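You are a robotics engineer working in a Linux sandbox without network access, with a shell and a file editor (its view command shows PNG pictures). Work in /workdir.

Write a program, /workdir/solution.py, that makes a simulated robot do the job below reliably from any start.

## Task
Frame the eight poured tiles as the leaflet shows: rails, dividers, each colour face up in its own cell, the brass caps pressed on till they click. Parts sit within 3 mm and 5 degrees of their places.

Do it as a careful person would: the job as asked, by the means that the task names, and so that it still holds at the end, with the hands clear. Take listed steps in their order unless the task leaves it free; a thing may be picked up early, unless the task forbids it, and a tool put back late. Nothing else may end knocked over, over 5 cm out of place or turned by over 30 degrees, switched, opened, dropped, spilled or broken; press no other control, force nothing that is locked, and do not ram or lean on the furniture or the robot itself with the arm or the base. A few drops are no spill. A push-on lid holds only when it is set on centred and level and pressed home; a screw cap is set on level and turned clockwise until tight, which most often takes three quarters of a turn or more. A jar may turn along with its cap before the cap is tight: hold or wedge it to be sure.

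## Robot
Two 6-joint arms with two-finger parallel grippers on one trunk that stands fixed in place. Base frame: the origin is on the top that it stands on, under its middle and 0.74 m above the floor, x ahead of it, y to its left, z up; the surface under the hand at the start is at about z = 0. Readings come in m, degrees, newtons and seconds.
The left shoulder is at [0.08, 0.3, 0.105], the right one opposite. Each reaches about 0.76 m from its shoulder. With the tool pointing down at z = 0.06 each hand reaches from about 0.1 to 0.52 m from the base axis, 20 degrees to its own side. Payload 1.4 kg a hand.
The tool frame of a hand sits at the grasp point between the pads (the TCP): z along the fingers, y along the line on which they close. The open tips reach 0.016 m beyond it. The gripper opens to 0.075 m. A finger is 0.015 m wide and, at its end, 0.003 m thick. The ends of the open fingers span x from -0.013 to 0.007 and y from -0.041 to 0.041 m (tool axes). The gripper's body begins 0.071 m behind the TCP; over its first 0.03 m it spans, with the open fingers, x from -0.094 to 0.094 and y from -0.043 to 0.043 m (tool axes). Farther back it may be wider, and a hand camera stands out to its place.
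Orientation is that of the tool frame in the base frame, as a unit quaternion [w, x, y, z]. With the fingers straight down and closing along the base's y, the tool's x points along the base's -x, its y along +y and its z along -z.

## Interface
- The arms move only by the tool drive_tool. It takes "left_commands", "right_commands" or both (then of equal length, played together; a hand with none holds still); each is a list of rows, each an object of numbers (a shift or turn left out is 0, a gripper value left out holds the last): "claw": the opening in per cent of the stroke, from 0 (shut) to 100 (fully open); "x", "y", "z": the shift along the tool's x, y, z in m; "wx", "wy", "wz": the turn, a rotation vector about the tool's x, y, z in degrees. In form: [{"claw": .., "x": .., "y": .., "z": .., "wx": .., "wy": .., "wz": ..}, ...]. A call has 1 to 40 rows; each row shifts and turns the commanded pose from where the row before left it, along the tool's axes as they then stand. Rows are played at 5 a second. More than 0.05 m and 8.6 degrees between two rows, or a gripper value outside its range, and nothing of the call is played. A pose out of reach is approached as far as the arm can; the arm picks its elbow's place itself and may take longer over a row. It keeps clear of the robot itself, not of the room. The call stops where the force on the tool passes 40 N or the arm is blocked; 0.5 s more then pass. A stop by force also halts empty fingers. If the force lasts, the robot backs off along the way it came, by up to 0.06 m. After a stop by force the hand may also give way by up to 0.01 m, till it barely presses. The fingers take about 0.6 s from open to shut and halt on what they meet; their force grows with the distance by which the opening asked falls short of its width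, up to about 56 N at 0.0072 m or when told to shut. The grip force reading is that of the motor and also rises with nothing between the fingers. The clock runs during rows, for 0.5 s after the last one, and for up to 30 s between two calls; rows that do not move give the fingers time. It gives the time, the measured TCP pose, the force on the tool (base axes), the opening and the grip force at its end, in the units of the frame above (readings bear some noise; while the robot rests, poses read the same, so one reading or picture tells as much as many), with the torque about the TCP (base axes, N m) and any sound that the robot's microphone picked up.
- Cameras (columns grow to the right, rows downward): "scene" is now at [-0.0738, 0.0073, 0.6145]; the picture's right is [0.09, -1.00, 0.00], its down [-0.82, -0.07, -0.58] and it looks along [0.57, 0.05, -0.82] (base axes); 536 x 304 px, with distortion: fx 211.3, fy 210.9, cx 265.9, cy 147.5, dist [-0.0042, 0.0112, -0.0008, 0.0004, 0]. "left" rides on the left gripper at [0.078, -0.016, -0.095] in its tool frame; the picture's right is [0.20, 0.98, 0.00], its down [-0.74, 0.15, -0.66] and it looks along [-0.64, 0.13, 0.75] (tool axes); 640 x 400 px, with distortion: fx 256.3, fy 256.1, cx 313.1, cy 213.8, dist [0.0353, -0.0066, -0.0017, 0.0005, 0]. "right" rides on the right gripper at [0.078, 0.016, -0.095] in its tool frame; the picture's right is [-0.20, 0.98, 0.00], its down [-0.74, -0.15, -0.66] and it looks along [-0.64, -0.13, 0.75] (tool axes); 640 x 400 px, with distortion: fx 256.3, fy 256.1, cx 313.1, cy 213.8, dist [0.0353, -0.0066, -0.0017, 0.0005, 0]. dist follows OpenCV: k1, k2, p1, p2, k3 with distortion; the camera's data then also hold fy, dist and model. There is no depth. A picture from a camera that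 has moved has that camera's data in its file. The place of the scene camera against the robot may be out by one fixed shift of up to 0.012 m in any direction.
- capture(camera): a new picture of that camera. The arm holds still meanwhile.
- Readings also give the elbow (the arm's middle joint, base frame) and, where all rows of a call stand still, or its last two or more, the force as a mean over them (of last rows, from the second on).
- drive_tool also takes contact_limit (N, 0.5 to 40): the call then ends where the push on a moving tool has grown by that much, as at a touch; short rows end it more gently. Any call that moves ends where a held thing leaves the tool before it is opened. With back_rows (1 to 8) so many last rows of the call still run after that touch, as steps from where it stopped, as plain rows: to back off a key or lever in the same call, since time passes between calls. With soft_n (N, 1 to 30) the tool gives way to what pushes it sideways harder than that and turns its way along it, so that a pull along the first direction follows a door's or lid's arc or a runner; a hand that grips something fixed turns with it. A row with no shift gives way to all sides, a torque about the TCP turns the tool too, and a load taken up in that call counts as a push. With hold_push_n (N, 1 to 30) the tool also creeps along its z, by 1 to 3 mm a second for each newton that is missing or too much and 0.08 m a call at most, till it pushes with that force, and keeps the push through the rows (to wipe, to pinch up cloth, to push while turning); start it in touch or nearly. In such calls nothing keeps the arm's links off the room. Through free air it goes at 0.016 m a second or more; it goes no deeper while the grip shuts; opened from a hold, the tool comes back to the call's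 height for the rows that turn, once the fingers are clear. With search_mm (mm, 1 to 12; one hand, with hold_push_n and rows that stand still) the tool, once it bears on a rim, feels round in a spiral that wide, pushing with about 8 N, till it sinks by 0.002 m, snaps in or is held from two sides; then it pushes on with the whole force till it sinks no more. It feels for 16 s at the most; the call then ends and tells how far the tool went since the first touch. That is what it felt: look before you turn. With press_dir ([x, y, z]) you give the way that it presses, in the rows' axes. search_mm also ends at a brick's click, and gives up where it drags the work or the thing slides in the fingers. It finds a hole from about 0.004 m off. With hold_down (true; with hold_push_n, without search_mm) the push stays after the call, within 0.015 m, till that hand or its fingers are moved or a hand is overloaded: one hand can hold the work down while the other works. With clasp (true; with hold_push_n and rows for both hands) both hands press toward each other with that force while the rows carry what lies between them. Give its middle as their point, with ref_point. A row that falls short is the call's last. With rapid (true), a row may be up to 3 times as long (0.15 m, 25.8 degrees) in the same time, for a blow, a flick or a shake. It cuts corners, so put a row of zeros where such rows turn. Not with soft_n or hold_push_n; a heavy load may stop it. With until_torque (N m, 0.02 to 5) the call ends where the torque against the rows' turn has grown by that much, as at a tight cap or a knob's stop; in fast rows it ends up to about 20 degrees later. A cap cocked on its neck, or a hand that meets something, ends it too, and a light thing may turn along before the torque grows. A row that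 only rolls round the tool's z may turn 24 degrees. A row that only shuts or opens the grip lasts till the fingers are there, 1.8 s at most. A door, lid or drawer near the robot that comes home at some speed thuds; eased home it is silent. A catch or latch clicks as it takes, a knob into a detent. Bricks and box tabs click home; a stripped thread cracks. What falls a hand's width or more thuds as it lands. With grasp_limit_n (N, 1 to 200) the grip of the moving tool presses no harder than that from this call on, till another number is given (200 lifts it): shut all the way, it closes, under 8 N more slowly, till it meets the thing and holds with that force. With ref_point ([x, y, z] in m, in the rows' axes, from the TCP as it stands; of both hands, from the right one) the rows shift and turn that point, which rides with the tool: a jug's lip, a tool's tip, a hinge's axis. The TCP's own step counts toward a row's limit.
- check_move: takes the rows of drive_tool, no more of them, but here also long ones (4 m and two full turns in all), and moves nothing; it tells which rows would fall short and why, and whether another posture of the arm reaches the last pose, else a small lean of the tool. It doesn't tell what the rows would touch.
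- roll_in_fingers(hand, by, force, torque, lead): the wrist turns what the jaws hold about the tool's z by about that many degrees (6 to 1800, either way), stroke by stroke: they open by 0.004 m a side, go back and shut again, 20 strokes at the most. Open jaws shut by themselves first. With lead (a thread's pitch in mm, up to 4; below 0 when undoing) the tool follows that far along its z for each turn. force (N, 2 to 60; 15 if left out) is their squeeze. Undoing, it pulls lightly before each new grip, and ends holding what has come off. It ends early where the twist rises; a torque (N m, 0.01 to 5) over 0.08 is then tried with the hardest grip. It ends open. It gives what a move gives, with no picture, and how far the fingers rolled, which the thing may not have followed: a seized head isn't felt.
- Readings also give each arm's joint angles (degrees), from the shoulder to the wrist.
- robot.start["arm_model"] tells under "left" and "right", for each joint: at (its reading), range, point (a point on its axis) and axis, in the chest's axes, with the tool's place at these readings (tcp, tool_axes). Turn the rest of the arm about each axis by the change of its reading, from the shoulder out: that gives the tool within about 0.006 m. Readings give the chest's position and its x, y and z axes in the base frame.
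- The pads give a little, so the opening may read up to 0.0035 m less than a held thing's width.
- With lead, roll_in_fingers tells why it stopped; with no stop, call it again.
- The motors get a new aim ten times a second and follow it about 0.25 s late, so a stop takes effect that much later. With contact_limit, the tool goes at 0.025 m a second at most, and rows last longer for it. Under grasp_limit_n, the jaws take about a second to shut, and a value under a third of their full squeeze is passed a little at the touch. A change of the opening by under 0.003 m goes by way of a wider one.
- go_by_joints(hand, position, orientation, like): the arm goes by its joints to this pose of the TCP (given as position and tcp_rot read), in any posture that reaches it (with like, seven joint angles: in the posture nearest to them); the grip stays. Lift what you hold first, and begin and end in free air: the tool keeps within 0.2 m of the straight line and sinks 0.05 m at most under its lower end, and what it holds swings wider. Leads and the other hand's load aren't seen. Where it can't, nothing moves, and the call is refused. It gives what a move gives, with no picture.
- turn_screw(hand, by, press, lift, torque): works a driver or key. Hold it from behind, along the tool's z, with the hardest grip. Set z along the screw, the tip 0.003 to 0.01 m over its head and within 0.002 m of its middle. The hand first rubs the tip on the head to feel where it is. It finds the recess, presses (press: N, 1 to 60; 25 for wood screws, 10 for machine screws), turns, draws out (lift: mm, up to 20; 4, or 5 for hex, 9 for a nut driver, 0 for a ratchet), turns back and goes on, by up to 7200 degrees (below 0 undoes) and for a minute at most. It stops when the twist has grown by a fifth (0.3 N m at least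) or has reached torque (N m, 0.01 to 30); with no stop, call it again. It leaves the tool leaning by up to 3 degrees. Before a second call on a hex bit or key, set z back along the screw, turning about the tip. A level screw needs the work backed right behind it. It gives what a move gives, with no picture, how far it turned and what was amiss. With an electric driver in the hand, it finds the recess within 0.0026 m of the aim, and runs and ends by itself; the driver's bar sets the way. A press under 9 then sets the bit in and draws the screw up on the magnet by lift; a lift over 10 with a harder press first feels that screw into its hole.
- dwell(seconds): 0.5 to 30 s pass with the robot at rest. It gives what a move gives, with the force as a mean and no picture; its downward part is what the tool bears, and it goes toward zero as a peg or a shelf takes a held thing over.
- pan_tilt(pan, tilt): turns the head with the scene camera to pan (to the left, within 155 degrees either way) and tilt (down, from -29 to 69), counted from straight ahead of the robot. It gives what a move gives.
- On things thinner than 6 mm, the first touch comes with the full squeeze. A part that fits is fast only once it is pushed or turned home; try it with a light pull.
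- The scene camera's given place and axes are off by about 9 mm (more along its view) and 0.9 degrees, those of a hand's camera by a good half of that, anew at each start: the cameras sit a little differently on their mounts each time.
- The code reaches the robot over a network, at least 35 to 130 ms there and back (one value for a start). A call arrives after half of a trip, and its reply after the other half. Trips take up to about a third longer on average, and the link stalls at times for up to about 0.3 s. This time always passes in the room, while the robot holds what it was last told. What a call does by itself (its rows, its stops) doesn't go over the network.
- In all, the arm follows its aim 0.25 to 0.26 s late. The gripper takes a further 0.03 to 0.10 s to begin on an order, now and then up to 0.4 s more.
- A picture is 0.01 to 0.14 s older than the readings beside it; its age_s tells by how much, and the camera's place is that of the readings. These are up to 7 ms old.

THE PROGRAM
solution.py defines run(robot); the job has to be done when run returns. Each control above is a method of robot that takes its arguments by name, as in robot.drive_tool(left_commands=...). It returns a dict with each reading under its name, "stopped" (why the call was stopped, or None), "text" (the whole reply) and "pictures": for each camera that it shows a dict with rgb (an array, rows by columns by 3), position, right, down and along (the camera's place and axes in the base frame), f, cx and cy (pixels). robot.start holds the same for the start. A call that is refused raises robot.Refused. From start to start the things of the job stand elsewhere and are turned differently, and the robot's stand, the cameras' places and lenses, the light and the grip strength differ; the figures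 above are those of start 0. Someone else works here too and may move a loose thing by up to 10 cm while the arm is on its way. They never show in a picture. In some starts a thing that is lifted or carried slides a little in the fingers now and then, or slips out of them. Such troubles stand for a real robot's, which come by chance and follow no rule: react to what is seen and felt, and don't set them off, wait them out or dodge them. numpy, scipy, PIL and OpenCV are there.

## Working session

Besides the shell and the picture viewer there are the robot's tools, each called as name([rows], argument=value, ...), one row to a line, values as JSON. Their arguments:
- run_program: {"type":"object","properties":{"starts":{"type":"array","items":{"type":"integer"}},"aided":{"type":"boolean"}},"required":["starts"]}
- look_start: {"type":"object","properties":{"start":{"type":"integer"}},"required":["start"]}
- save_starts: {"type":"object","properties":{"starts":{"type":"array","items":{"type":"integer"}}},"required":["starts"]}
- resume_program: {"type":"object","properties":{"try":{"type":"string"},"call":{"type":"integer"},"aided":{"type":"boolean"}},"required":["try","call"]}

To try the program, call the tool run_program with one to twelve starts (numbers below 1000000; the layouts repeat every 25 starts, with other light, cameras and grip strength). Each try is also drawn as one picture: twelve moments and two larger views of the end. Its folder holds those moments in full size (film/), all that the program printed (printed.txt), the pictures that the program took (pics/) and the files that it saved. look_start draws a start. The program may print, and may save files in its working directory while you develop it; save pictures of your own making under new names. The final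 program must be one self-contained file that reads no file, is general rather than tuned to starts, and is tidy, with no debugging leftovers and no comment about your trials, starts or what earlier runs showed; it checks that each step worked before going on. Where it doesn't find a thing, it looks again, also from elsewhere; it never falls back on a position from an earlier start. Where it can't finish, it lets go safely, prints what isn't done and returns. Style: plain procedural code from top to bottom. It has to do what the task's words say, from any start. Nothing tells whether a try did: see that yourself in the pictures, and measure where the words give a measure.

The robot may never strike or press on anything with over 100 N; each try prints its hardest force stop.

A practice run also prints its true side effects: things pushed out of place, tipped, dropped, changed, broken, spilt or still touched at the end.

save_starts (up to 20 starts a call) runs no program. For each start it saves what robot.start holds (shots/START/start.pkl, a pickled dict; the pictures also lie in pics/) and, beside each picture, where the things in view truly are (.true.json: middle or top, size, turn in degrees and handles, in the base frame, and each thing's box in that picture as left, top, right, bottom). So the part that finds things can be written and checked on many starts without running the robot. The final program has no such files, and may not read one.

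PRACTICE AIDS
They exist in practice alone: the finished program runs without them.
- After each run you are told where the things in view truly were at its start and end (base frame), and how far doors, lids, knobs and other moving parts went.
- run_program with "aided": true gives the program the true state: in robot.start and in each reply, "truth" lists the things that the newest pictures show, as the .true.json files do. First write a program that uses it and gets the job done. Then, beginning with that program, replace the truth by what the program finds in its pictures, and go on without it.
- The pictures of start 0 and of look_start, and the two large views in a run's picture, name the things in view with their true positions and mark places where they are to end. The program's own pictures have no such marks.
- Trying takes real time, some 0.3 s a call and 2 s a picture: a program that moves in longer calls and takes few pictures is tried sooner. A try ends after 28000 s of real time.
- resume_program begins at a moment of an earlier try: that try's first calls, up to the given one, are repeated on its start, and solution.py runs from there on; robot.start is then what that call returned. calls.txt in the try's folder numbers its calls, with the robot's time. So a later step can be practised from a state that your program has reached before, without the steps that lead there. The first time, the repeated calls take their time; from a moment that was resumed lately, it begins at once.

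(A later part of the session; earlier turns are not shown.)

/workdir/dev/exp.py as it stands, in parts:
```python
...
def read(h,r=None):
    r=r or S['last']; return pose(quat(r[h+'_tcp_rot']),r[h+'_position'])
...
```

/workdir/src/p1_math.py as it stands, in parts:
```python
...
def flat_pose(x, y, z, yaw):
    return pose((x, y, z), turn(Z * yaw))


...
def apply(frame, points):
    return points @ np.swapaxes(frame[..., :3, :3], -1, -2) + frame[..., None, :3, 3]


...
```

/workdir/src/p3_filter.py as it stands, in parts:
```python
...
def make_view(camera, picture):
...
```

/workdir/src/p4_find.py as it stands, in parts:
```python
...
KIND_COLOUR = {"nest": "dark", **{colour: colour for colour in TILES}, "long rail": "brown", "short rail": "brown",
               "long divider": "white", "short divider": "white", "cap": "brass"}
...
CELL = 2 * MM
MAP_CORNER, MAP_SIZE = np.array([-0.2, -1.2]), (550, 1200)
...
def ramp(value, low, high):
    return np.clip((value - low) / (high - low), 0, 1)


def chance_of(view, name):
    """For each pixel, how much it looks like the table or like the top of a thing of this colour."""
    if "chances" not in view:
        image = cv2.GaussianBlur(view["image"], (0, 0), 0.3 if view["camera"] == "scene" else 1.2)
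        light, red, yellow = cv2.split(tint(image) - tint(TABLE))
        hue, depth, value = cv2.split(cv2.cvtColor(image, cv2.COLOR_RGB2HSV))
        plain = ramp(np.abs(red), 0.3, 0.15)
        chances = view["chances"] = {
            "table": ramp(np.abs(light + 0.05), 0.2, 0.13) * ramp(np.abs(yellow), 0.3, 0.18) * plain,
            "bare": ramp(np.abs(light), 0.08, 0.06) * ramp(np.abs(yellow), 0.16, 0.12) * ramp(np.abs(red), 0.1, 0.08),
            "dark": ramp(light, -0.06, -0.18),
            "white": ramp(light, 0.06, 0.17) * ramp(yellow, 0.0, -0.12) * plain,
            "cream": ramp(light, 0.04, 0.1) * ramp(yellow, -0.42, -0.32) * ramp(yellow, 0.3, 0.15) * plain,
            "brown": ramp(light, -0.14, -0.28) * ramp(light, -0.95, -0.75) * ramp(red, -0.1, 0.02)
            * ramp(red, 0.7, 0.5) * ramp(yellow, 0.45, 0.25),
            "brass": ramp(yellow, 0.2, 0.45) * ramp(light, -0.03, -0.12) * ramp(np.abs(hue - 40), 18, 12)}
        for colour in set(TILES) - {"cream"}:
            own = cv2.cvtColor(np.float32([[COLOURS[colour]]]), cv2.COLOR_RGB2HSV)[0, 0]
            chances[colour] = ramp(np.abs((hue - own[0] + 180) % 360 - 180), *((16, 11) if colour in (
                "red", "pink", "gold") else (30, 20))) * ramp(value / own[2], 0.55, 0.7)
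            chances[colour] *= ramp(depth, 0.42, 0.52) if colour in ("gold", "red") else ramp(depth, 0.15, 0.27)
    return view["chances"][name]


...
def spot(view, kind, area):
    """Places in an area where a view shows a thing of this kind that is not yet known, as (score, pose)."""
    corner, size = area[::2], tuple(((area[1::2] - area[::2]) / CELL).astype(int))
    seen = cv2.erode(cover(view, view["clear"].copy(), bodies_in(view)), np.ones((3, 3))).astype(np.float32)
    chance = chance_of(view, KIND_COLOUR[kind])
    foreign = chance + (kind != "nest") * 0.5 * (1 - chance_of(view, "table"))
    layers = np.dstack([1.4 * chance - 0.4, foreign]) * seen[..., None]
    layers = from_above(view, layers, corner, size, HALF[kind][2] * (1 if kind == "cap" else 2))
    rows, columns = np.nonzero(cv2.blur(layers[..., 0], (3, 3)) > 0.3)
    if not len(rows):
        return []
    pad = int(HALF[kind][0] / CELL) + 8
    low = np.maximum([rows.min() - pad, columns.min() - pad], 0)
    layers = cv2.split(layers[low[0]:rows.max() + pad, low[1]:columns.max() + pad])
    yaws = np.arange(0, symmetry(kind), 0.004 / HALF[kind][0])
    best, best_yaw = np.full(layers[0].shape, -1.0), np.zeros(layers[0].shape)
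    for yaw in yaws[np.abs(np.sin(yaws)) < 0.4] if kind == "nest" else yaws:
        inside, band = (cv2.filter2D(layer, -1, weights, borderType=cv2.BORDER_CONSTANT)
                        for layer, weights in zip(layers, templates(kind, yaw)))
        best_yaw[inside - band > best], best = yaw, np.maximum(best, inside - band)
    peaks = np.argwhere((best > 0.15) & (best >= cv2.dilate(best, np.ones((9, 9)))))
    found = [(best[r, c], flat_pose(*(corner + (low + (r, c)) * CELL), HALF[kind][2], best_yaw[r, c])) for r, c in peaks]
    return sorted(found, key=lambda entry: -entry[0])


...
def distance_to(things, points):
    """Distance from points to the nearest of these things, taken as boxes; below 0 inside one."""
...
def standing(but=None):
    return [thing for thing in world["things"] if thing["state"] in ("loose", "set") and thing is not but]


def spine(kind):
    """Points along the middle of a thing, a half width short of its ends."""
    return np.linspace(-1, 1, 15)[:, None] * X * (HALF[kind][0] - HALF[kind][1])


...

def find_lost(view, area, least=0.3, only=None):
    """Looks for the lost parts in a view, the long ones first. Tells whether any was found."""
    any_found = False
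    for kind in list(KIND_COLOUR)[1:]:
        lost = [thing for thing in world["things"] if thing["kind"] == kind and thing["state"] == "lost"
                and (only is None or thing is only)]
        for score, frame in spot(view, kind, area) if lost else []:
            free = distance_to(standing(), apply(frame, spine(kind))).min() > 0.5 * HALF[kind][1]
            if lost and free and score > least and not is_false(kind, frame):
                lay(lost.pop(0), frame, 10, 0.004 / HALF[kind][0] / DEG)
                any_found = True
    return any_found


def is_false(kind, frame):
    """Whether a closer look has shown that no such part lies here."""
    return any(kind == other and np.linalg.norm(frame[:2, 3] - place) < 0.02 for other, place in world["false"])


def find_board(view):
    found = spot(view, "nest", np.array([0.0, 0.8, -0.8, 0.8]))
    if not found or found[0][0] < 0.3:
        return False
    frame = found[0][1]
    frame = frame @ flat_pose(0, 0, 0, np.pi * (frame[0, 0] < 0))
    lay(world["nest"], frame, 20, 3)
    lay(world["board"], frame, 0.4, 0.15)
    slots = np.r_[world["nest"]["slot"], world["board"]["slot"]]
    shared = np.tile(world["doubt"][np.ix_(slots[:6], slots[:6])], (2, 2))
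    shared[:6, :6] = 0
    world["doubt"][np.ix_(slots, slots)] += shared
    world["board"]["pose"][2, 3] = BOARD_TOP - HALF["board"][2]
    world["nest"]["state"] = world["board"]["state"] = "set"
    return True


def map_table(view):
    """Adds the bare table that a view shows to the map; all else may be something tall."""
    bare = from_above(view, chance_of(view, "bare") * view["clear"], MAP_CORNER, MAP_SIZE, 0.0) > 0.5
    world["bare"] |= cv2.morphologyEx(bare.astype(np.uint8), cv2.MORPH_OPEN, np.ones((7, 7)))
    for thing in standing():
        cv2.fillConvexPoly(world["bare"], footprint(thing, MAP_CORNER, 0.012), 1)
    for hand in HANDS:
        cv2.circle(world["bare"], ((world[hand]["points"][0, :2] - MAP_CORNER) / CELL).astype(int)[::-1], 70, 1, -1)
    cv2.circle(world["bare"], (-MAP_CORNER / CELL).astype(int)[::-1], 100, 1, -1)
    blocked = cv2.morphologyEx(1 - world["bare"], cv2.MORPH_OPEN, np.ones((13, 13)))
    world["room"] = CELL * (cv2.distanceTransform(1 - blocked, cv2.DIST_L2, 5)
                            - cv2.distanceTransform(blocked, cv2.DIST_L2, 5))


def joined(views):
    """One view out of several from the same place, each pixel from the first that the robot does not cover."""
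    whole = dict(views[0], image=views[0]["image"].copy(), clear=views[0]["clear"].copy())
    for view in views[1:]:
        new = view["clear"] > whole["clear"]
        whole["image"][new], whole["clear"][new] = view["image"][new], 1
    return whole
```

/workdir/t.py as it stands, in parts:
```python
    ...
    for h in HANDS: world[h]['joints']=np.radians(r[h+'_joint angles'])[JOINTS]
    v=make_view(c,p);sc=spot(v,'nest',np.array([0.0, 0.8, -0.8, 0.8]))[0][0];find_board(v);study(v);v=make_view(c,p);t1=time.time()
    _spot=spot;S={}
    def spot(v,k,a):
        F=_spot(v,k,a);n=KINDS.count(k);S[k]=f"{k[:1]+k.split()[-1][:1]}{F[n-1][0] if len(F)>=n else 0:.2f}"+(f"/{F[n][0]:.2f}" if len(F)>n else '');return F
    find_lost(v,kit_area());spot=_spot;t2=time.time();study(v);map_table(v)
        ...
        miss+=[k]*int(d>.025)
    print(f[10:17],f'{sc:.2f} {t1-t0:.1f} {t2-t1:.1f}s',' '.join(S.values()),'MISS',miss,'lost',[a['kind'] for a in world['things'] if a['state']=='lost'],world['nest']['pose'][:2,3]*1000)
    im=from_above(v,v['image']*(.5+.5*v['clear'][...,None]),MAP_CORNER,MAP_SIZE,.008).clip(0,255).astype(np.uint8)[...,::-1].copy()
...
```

```bash
cd /workdir; export OPENBLAS_NUM_THREADS=1; python3 - <<'E'
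s=open('src/p4_find.py').read()
s=s.replace('''"white": ramp(light, 0.06, 0.17) * ramp(yellow, 0.0, -0.12) * plain,''','''"white": pale * ramp(yellow, -0.08, -0.22),''')
s=s.replace('''"cream": ramp(light, 0.04, 0.1) * ramp(yellow, -0.42, -0.32) * ramp(yellow, 0.3, 0.15) * plain,''','''"cream": pale * ramp(yellow, -0.36, -0.24) * ramp(yellow, 0.3, 0.15),''')
s=s.replace('''        plain = ramp(np.abs(red), 0.3, 0.15)
''','''        plain = ramp(np.abs(red), 0.3, 0.15)
        pale = ramp(light, 0.05, 0.12) * ramp(np.abs(red + 0.15), 0.35, 0.25)
''')
open('src/p4_find.py','w').write(s)
E
python3 t.py
```

```text
tart100 0.48 2.2 9.9s tt0.76 gg0.70 cc0.66 gg0.78 bb0.57 pp0.62 pp0.78 rr0.75 lr0.53/0.47 sr0.82/0.44 ld0.71/0.37 sd0.72/0.26 cc0.54/0.50 MISS [] lost [] [373.26  28.9 ]
tart101 0.67 1.8 10.8s tt0.79 gg0.68 cc0.59 gg0.83 bb0.69 pp0.86 pp0.81 rr0.78 lr0.36/0.31 sr0.70/0.21 ld0.67/0.34 sd0.38/0.21 cc0.50/0.47 MISS ['short divider'] lost [] [367.26 -72.25]
tart102 0.45 1.9 11.2s tt0.78 gg0.82 cc0.61 gg0.89 bb0.79 pp0.73 pp0.81 rr0.75 lr0.56/0.29 sr0.29/0.27 ld0.60/0.40 sd0.54/0.27 cc0.53/0.43 MISS ['short rail'] lost ['short rail'] [ 366.27 -167.7 ]
tart103 0.73 2.0 9.9s tt0.71 gg0.81 cc0.46 gg0.83 bb0.63 pp0.61 pp0.70 rr0.72 lr0.57/0.41 sr0.79/0.37 ld0.74/0.41 sd0.79/0.25 cc0.53/0.50 MISS [] lost [] [367.03  31.44]
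tart107 0.63 2.0 10.2s tt0.62 gg0.76 cc0.63 gg0.67 bb0.71 pp0.60 pp0.75 rr0.73 lr0.50/0.37 sr0.58/0.53 ld0.78/0.44 sd0.71/0.28 cc0.51/0.48 MISS [] lost [] [365.96  67.73]
tart111 0.67 2.1 10.6s tt0.82 gg0.75 cc0.64 gg0.90 bb0.72 pp0.67 pp0.81 rr0.75 lr0.45/0.38 sr0.36/0.27 ld0.42/0.22 sd0.46/0.19 cc0.47/0.40 MISS ['long rail', 'short rail'] lost [] [ 353.72 -189.22]
tart112 0.68 2.1 11.0s tt0.77 gg0.85 cc0.69 gg0.81 bb0.82 pp0.63 pp0.74 rr0.77 lr0.44/0.41 sr0.58/0.37 ld0.61/0.32 sd0.71/0.21 cc0.59/0.49 MISS [] lost [] [367.13  32.69]
tart115 0.63 1.9 10.2s tt0.76 gg0.88 cc0.57 gg0.81 bb0.64 pp0.67 pp0.75 rr0.77 lr0.54/0.35 sr0.56/0.27 ld0.54/0.34 sd0.69/0.30 cc0.58/0.57 MISS ['cap'] lost [] [ 365.6  -172.53]
tart116 0.72 1.8 9.9s tt0.72 gg0.64 cc0.69 gg0.84 bb0.71 pp0.67 pp0.79 rr0.80 lr0.61/0.47 sr0.85/0.27 ld0.76/0.43 sd0.71/0.23 cc0.57/0.51 MISS [] lost [] [326.89  30.7 ]
tart118 0.74 1.5 9.4s tt0.21 gg0.63 cc0.68 gg0.00 bb0.63 pp0.55 pp0.72 rr0.53 lr0.58/0.47 sr0.77/0.43 ld0.82/0.47 sd0.28/0.24 cc0.58/0.45 MISS ['short divider', 'teal', 'green'] lost ['short divider', 'teal', 'green'] [358.34 326.61]
tart119 0.49 1.6 10.1s tt0.21 gg0.00 cc0.54 gg0.00 bb0.00 pp0.57 pp0.62 rr0.00 lr0.49/0.38 sr0.39/0.25 ld0.78/0.44 sd0.73/0.31 cc0.51/0.47 MISS ['long rail', 'short rail', 'teal', 'gold', 'cream', 'green', 'blue', 'pink', 'red'] lost ['teal', 'gold', 'green', 'blue', 'red'] [352.9  341.32]
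tart121 0.54 1.9 9.8s tt0.75 gg0.85 cc0.68 gg0.78 bb0.65 pp0.73 pp0.89 rr0.70 lr0.40/0.33 sr0.53/0.33 ld0.59/0.32 sd0.63/0.28 cc0.51/0.51 MISS [] lost [] [355.71 -76.53]
```

View /workdir/pics/m.png

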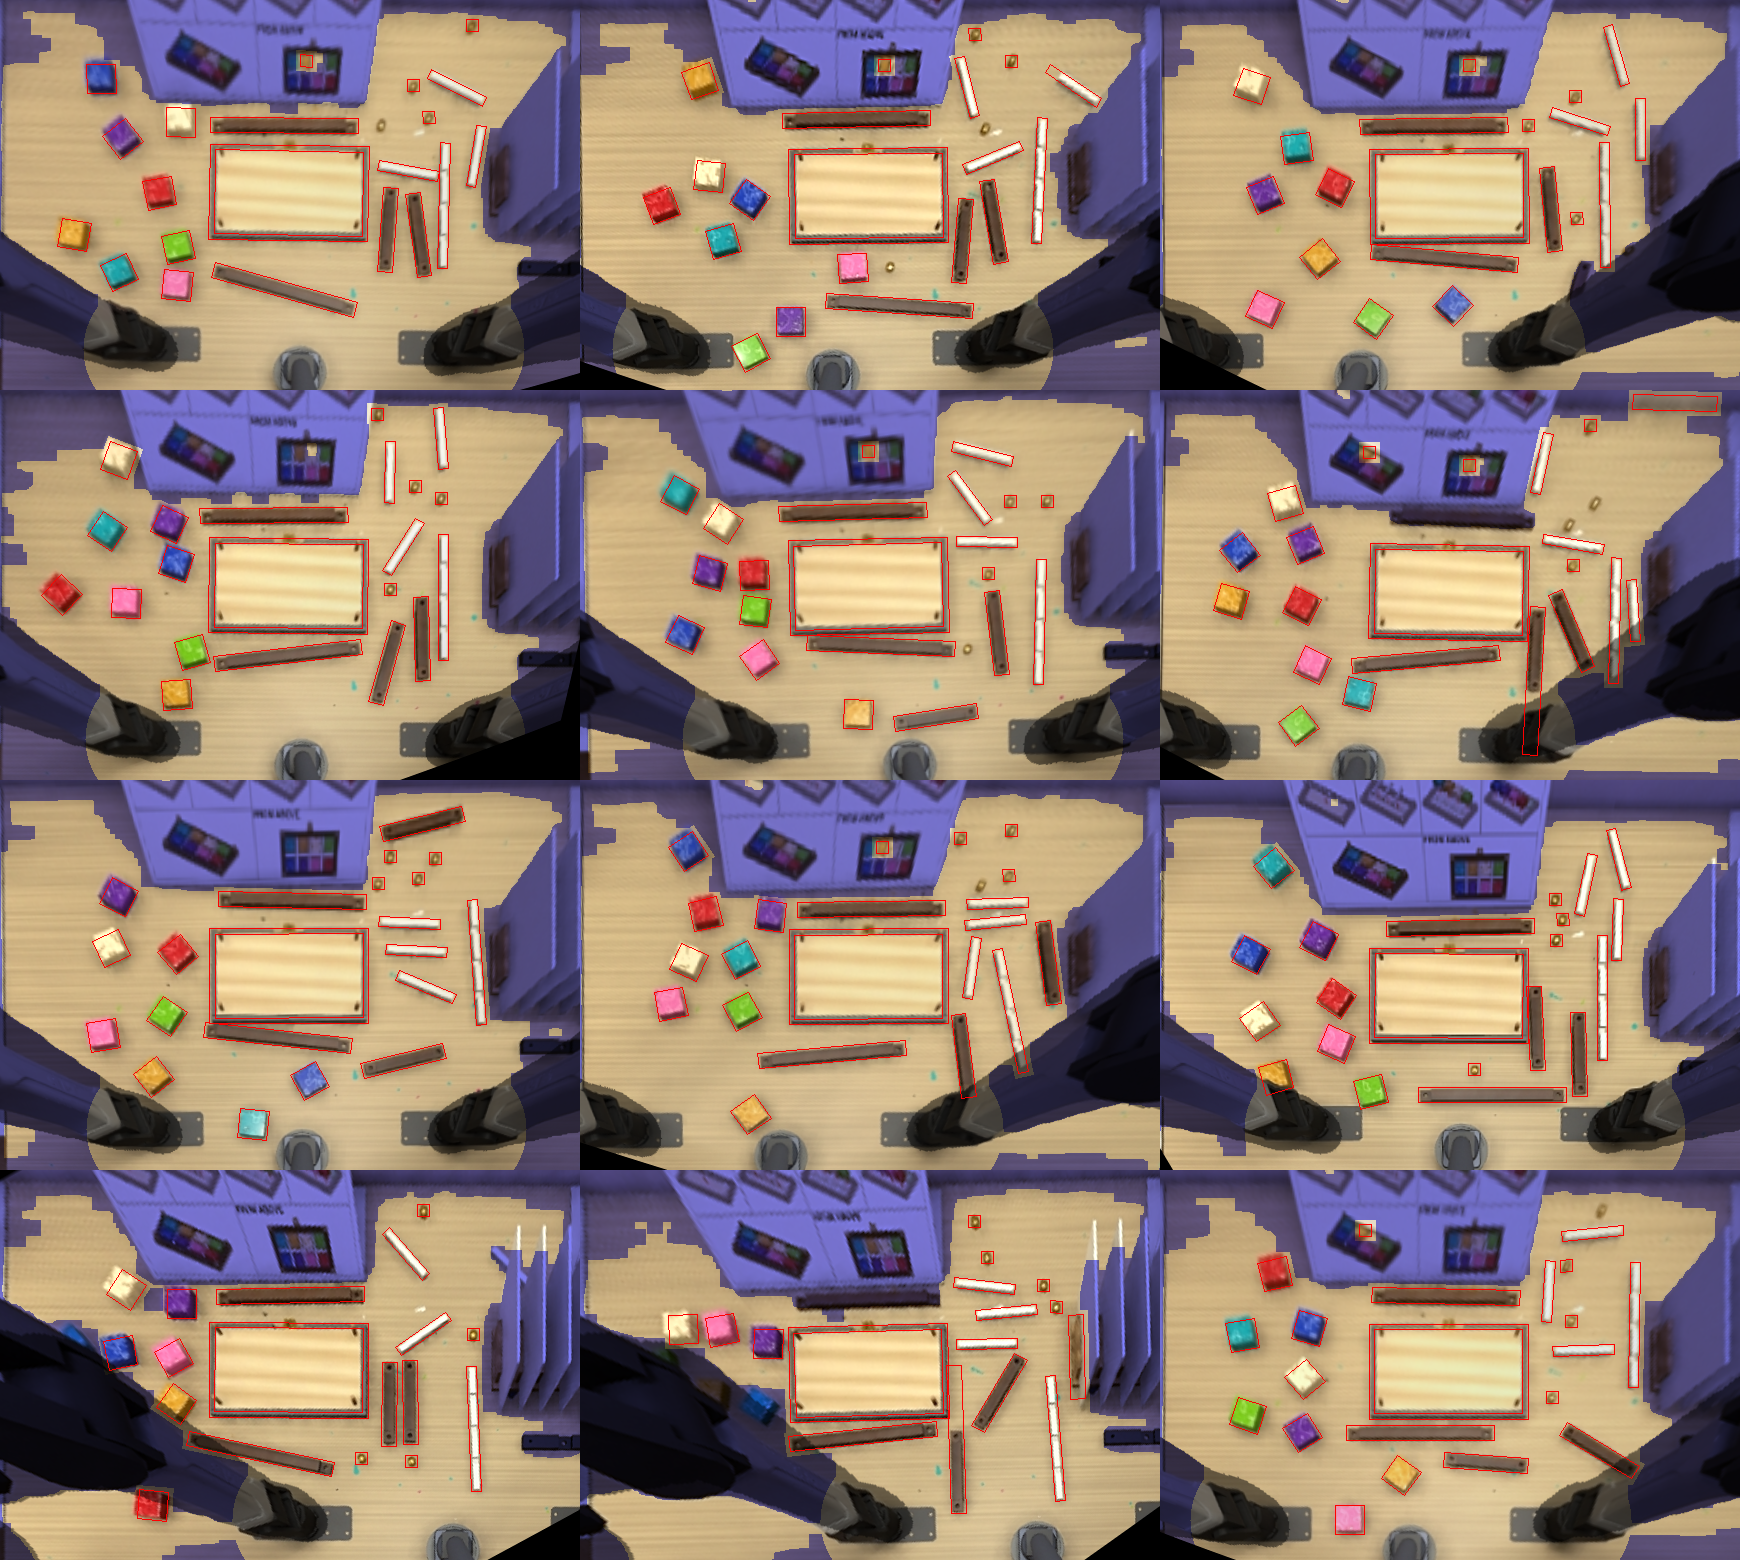

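```bash
cd /workdir; export OPENBLAS_NUM_THREADS=1; python3 - <<'E'
s=open('src/p4_find.py').read()
s=s.replace('''(kind != "nest") * 0.5 * (1 - chance_of(view, "table"))''','''(kind != "nest") * 0.3 * (1 - chance_of(view, "table"))''')
s=s.replace('''np.dstack([1.4 * chance - 0.4, foreign]) * seen[..., None]''','''np.dstack([1.4 * chance - 0.4, foreign]) * seen[..., None] - np.float32([0.2, 0]) * (1 - seen[..., None])''')
s=s.replace('''            free = distance_to(standing(), apply(frame, spine(kind))).min() > 0.5 * HALF[kind][1]
            if lost and free and score > least and not is_false(kind, frame):''','''            points = apply(frame, spine(kind))
            free = distance_to(standing(), points).min() > 0.5 * HALF[kind][1]
            if lost and free and score > least and np.median(room_at(points)) > -0.04 and not is_false(kind, frame):''')
s=s.replace('''    world["bare"] |= cv2.morphologyEx(bare.astype(np.uint8), cv2.MORPH_OPEN, np.ones((7, 7)))
''','''    _, patches, sizes, _ = cv2.connectedComponentsWithStats(
        cv2.morphologyEx(bare.astype(np.uint8), cv2.MORPH_OPEN, np.ones((7, 7))))
    world["bare"] |= (patches > 0) & (sizes[patches, cv2.CC_STAT_AREA] > 600)
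''')
s=s.replace('''def joined(views):''','''def room_at(points):
    """Distance on the map to the nearest place that is not known to be free; below 0 inside one."""
    cells = np.clip(((points[..., :2] - MAP_CORNER) / CELL).astype(int), 0, np.array(MAP_SIZE) - 1)
    return world["room"][cells[..., 0], cells[..., 1]]


def joined(views):''')
open('src/p4_find.py','w').write(s)
s=open('t.py').read()
s=s.replace("v=make_view(c,p);t1=time.time()","v=make_view(c,p);map_table(v);t1=time.time()")
s=s.replace("F=_spot(v,k,a);n=","F=_spot(v,k,a);F=[x for x in F if np.median(room_at(apply(x[1],spine(k))))>-.04];n=")
open('t.py','w').write(s)
E
python3 t.py
```

```text
tart100 0.48 2.0 9.5s tt0.83 gg0.00 cc0.70 gg0.84 bb0.69 pp0.71 pp0.84 rr0.82 lr0.59/0.48 sr0.84/0.47 ld0.73/0.40 sd0.77/0.36 cc0.39/0.38 MISS ['gold'] lost ['gold'] [373.1   28.84]
tart101 0.67 2.1 10.1s tt0.85 gg0.00 cc0.65 gg0.88 bb0.78 pp0.89 pp0.85 rr0.85 lr0.47/0.33 sr0.73/0.27 ld0.70/0.37 sd0.44/0.30 cc0.47/0.39 MISS ['short divider', 'gold'] lost ['gold'] [367.24 -72.41]
tart102 0.45 2.1 10.5s tt0.83 gg0.87 cc0.65 gg0.92 bb0.84 pp0.79 pp0.86 rr0.83 lr0.63/0.33 sr0.31/0.27 ld0.62/0.42 sd0.60/0.35 cc0.00 MISS ['short rail'] lost ['cap'] [ 365.48 -167.87]
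tart103 0.73 2.5 10.6s tt0.00 gg0.86 cc0.00 gg0.88 bb0.75 pp0.72 pp0.80 rr0.00 lr0.63/0.43 sr0.81/0.40 ld0.76/0.44 sd0.82/0.36 cc0.55/0.34 MISS ['teal', 'cream', 'red'] lost ['teal', 'cream', 'red'] [366.82  31.3 ]
tart107 0.63 2.4 11.0s tt0.71 gg0.77 cc0.67 gg0.78 bb0.79 pp0.70 pp0.81 rr0.81 lr0.57/0.37 sr0.58/0.57 ld0.79/0.46 sd0.75/0.37 cc0.44/0.38 MISS [] lost [] [366.02  67.76]
tart111 0.67 2.1 11.8s tt0.86 gg0.82 cc0.66 gg0.93 bb0.80 pp0.75 pp0.86 rr0.83 lr0.47/0.40 sr0.58/0.39 ld0.36/0.31 sd0.28/0.22 cc0.41/0.22 MISS ['short divider'] lost ['short divider'] [ 354.21 -189.32]
tart112 0.68 2.7 11.2s tt0.79 gg0.89 cc0.71 gg0.87 bb0.86 pp0.00 pp0.82 rr0.84 lr0.53/0.38 sr0.64/0.38 ld0.66/0.37 sd0.76/0.30 cc0.60/0.16 MISS ['purple'] lost ['purple'] [367.26  32.57]
tart115 0.63 2.4 10.8s tt0.83 gg0.91 cc0.63 gg0.87 bb0.75 pp0.75 pp0.82 rr0.83 lr0.60/0.27 sr0.64/0.28 ld0.53/0.33 sd0.72/0.35 cc0.58 MISS [] lost [] [ 365.56 -172.6 ]
tart116 0.72 2.3 11.4s tt0.80 gg0.66 cc0.73 gg0.89 bb0.80 pp0.76 pp0.85 rr0.86 lr0.67/0.51 sr0.85/0.29 ld0.77/0.45 sd0.75/0.29 cc0.58/0.25 MISS [] lost [] [326.98  30.71]
tart118 0.74 2.6 12.2s tt0.00 gg0.00 cc0.69 gg0.00 bb0.00 pp0.68 pp0.00 rr0.49 lr0.57/0.56 sr0.80/0.44 ld0.82/0.48 sd0.32/0.28 cc0.58/0.51 MISS ['teal', 'gold', 'green', 'blue', 'pink'] lost ['teal', 'gold', 'green', 'blue', 'pink'] [358.03 326.75]
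tart119 0.49 1.9 11.8s tt0.00 gg0.00 cc0.00 gg0.00 bb0.00 pp0.68 pp0.67 rr0.00 lr0.47/0.37 sr0.81/0.40 ld0.79/0.46 sd0.78/0.34 cc0.52/0.22 MISS ['teal', 'gold', 'cream', 'green', 'blue', 'pink', 'red'] lost ['teal', 'gold', 'cream', 'green', 'blue', 'red'] [353.13 340.43]
tart121 0.54 2.8 11.1s tt0.82 gg0.87 cc0.72 gg0.85 bb0.75 pp0.79 pp0.91 rr0.78 lr0.49/0.33 sr0.51/0.34 ld0.62/0.35 sd0.68/0.37 cc0.52 MISS [] lost [] [355.81 -76.66]
```

```bash
cd /workdir; export OPENBLAS_NUM_THREADS=1; python3 - <<'E'
s=open('src/p4_find.py').read()
a=s.index('def find_lost');b=s.index('def is_false')
s=s[:a]+'''def lost(kind=None):
    return [thing for thing in world["things"] if thing["state"] == "lost" and kind in (None, thing["kind"])]


def find_lost(view, area, least=0.3):
    """Looks for the lost parts in a view and takes the likeliest first. Tells whether any was found."""
    count = len(lost())
    found = [(score, frame, kind) for kind in KIND_COLOUR if lost(kind) for score, frame in spot(view, kind, area)]
    for score, frame, kind in sorted(found, key=lambda entry: -entry[0]):
        points = apply(frame, spine(kind))
        free = distance_to(standing(), points).min() > 0.5 * HALF[kind][1]
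        on_table = np.median(room_at(points)) > -0.025 - 2 * HALF[kind][1]
        if lost(kind) and score > least and free and on_table and not is_false(kind, frame):
            lay(lost(kind)[0], frame, 10, 0.004 / HALF[kind][0] / DEG)
    return len(lost()) < count


'''+s[b:]
s=s.replace('''    found = [(best[r, c], flat_pose(*(corner + (low + (r, c)) * CELL), HALF[kind][2], best_yaw[r, c])) for r, c in peaks]
    return sorted(found, key=lambda entry: -entry[0])''','''    return [(best[r, c], flat_pose(*(corner + (low + (r, c)) * CELL), HALF[kind][2], best_yaw[r, c])) for r, c in peaks]''')
s=s.replace('''    found = spot(view, "nest", np.array([0.0, 0.8, -0.8, 0.8]))
    if not found or found[0][0] < 0.3:
        return False
    frame = found[0][1]
''','''    score, frame = max(spot(view, "nest", np.array([0.0, 0.8, -0.8, 0.8])), key=lambda entry: entry[0], default=(0, 0))
    if score < 0.3:
        return False
''')
s=s.replace('''np.linspace(-1, 1, 15)[:, None] * X''','''np.linspace(-1, 1, 25)[:, None] * X''')
open('src/p4_find.py','w').write(s)
s=open('t.py').read()
s=s.replace("F=[x for x in F if np.median(room_at(apply(x[1],spine(k))))>-.04];n=","F=sorted(F,key=lambda x:-x[0]);n=").replace("sc=spot(v,'nest',np.array([0.0, 0.8, -0.8, 0.8]))[0][0]","sc=0").replace("' '.join(S.values()),","")
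open('t.py','w').write(s)
E
python3 t.py
```

```text
tart100 0.00 1.7 11.9s MISS [] lost [] [373.25  28.95]
tart101 0.00 1.3 12.3s MISS ['short divider'] lost [] [367.34 -72.43]
tart102 0.00 1.5 12.3s MISS ['short rail'] lost ['cap'] [ 365.48 -167.87]
tart103 0.00 1.7 12.2s MISS [] lost [] [367.05  31.34]
tart107 0.00 1.4 11.9s MISS [] lost [] [366.02  67.76]
tart111 0.00 1.6 11.5s MISS ['long divider', 'short divider'] lost ['long divider'] [ 354.32 -189.39]
tart112 0.00 1.4 11.7s MISS [] lost [] [367.23  32.49]
tart115 0.00 1.6 12.2s MISS [] lost [] [ 365.56 -172.6 ]
tart116 0.00 2.0 13.8s MISS [] lost [] [326.98  30.71]
tart118 0.00 1.7 14.1s MISS ['teal', 'green'] lost ['teal', 'green'] [358.33 326.43]
tart119 0.00 1.7 12.9s MISS ['teal', 'gold', 'cream', 'green', 'blue', 'pink', 'red'] lost ['teal', 'gold', 'green', 'blue', 'red'] [353.26 340.59]
tart121 0.00 1.6 11.2s MISS [] lost [] [355.81 -76.66]
```

```bash
cd /workdir; head -c 700 runs/007_start100/calls.txt; echo; head -c 900 runs/007_start100/cm.txt; echo; python3 - <<'E'
import pickle
st,log=pickle.load(open('runs/007_start100/log.pkl','rb'))
print(log[0][3][:3]);print(sorted({t['name'] for t in log[0][3]}));print([t for t in log[0][3] if 'board' in t['name'] or 'cap' in t['name']][:3])
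print({k:(v if k!='rgb' else 0) for k,v in log[0][1].items()})
print([k for k in log[0][2]])
import numpy as np
print(st['arm_model']['left']['range'],st['arm_model']['left']['point'])
E
```

```text
1 1.4 s drive_tool
2 4.9 s drive_tool
3 6.4 s drive_tool
4 9.8 s drive_tool
5 11.0 s pan_tilt
6 11.3 s capture
7 16.0 s drive_tool
8 17.3 s pan_tilt
9 17.4 s capture
10 22.1 s drive_tool
11 26.7 s drive_tool
12 28.2 s pan_tilt
13 28.4 s capture
14 33.0 s drive_tool
15 36.5 s drive_tool
16 40.0 s drive_tool
17 41.6 s drive_tool
18 44.5 s drive_tool
19 44.6 s capture
20 47.7 s drive_tool
21 48.6 s drive_tool
22 48.7 s capture
23 48.9 s check_move
24 49.0 s check_move
25 49.2 s check_move

{'stopped': None, 'text': "left hand would fall short: row 6, 7, 8 (row 6: the arm would meet the robot's body; short by 0.026 m and 0.0 degrees; no clear posture reaches the last pose from here)", 'left hand would fall short': "row 6, 7, 8 (row 6: the arm would meet the robot's body; short by 0.026 m and 0.0 degrees; no clear posture reaches the last pose from here)", 'truth': [{'name': 'long frame rail', 'centre': [0.497, 0.035, 0.006], 'size': [0.288, 0.022, 0.012], 'yaw': -89.0, 'tilt': 0, 'foot_top_z': [0.0, 0.012]}, {'name': 'short frame rail', 'centre': [0.295, -0.173, 0.006], 'size': [0.16, 0.022, 0.012], 'yaw': -3.0, 'tilt': 0, 'foot_top_z': [0.0, 0.012]}, {'name': 'long frame rail', 'centre': [0.17, 0.032, 0.006], 'size': [0.288, 0.022, 0.012], 'yaw': 75.0, 'tilt': 0, 'foot_top_z': [0.0, 0.012]}, {'name': 'short frame rail', 'centre': [0.285, -0.236, 0.006], 'size': [0.16, 0.02
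[{'name': 'long frame rail', 'centre': [0.497, 0.035, 0.006], 'size': [0.288, 0.022, 0.012], 'yaw': -89.0, 'tilt': 0, 'foot_top_z': [0.0, 0.012]}, {'name': 'short frame rail', 'centre': [0.295, -0.173, 0.006], 'size': [0.16, 0.022, 0.012], 'yaw': -3.0, 'tilt': 0, 'foot_top_z': [0.0, 0.012]}, {'name': 'long frame rail', 'centre': [0.17, 0.032, 0.006], 'size': [0.288, 0.022, 0.012], 'yaw': 75.0, 'tilt': 0, 'foot_top_z': [0.0, 0.012]}]
['blue poured tile', 'cream poured tile', 'gold poured tile', 'green poured tile', 'long divider', 'long frame rail', 'pink poured tile', 'purple poured tile', 'red poured tile', 'short divider', 'short frame rail', 'teal poured tile']
[]
{'position': array([-0.0804,  0.0193,  0.6098]), 'right': array([ 0.2355, -0.9719,  0.    ]), 'down': array([-0.8251, -0.2   , -0.5284]), 'along': array([ 0.5136,  0.1245, -0.849 ]), 'f': 211.4, 'cx': 265.9, 'cy': 147.5, 'fy': 211.0, 'dist': array([-0.0042,  0.0112, -0.0008,  0.0004,  0.    ]), 'model': 'radial', 'age_s': 0.029, 'rgb': 0}
['stopped', 'text', 'clock', 'left_position', 'left_tcp_rot', 'left_contact_force', 'left_torque', 'left_opening', 'left_gripper_force', 'left_joint angles', 'left_elbow', 'right_position', 'right_tcp_rot', 'right_contact_force', 'right_torque', 'right_opening', 'right_gripper_force', 'right_joint angles', 'right_elbow', 'chest position', 'chest axes', 'head pan, tilt', 'truth', 'pictures']
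[[-148.0, 173.0], [-88.0, 118.0], [0.0, 0.0], [2.0, 175.0], [-88.0, 88.0], [2.0, 178.0], [-118.0, 118.0]] [[0.06, 0.3, -0.0409], [0.08, 0.2999, 0.0], [0.08, 0.2999, 0.0], [0.1897, 0.2995, 0.2402], [0.4419, 0.2985, 0.2457], [0.4819, 0.2984, 0.172], [0.4427, 0.2985, 0.1364]]
```

```bash
cd /workdir; ls runs/007_start119/film; python3 -c "
import cv2;im=cv2.imread('runs/007_start119/film.png');print(im.shape)"
```

```text
00_0s.png
01_6s.png
02_6s.png
03_10s.png
04_16s.png
05_16s.png
06_16s.png
07_16s.png
08_25s.png
09_27s.png
10_27s.png
11_32s.png
(1000, 1280, 3)
```

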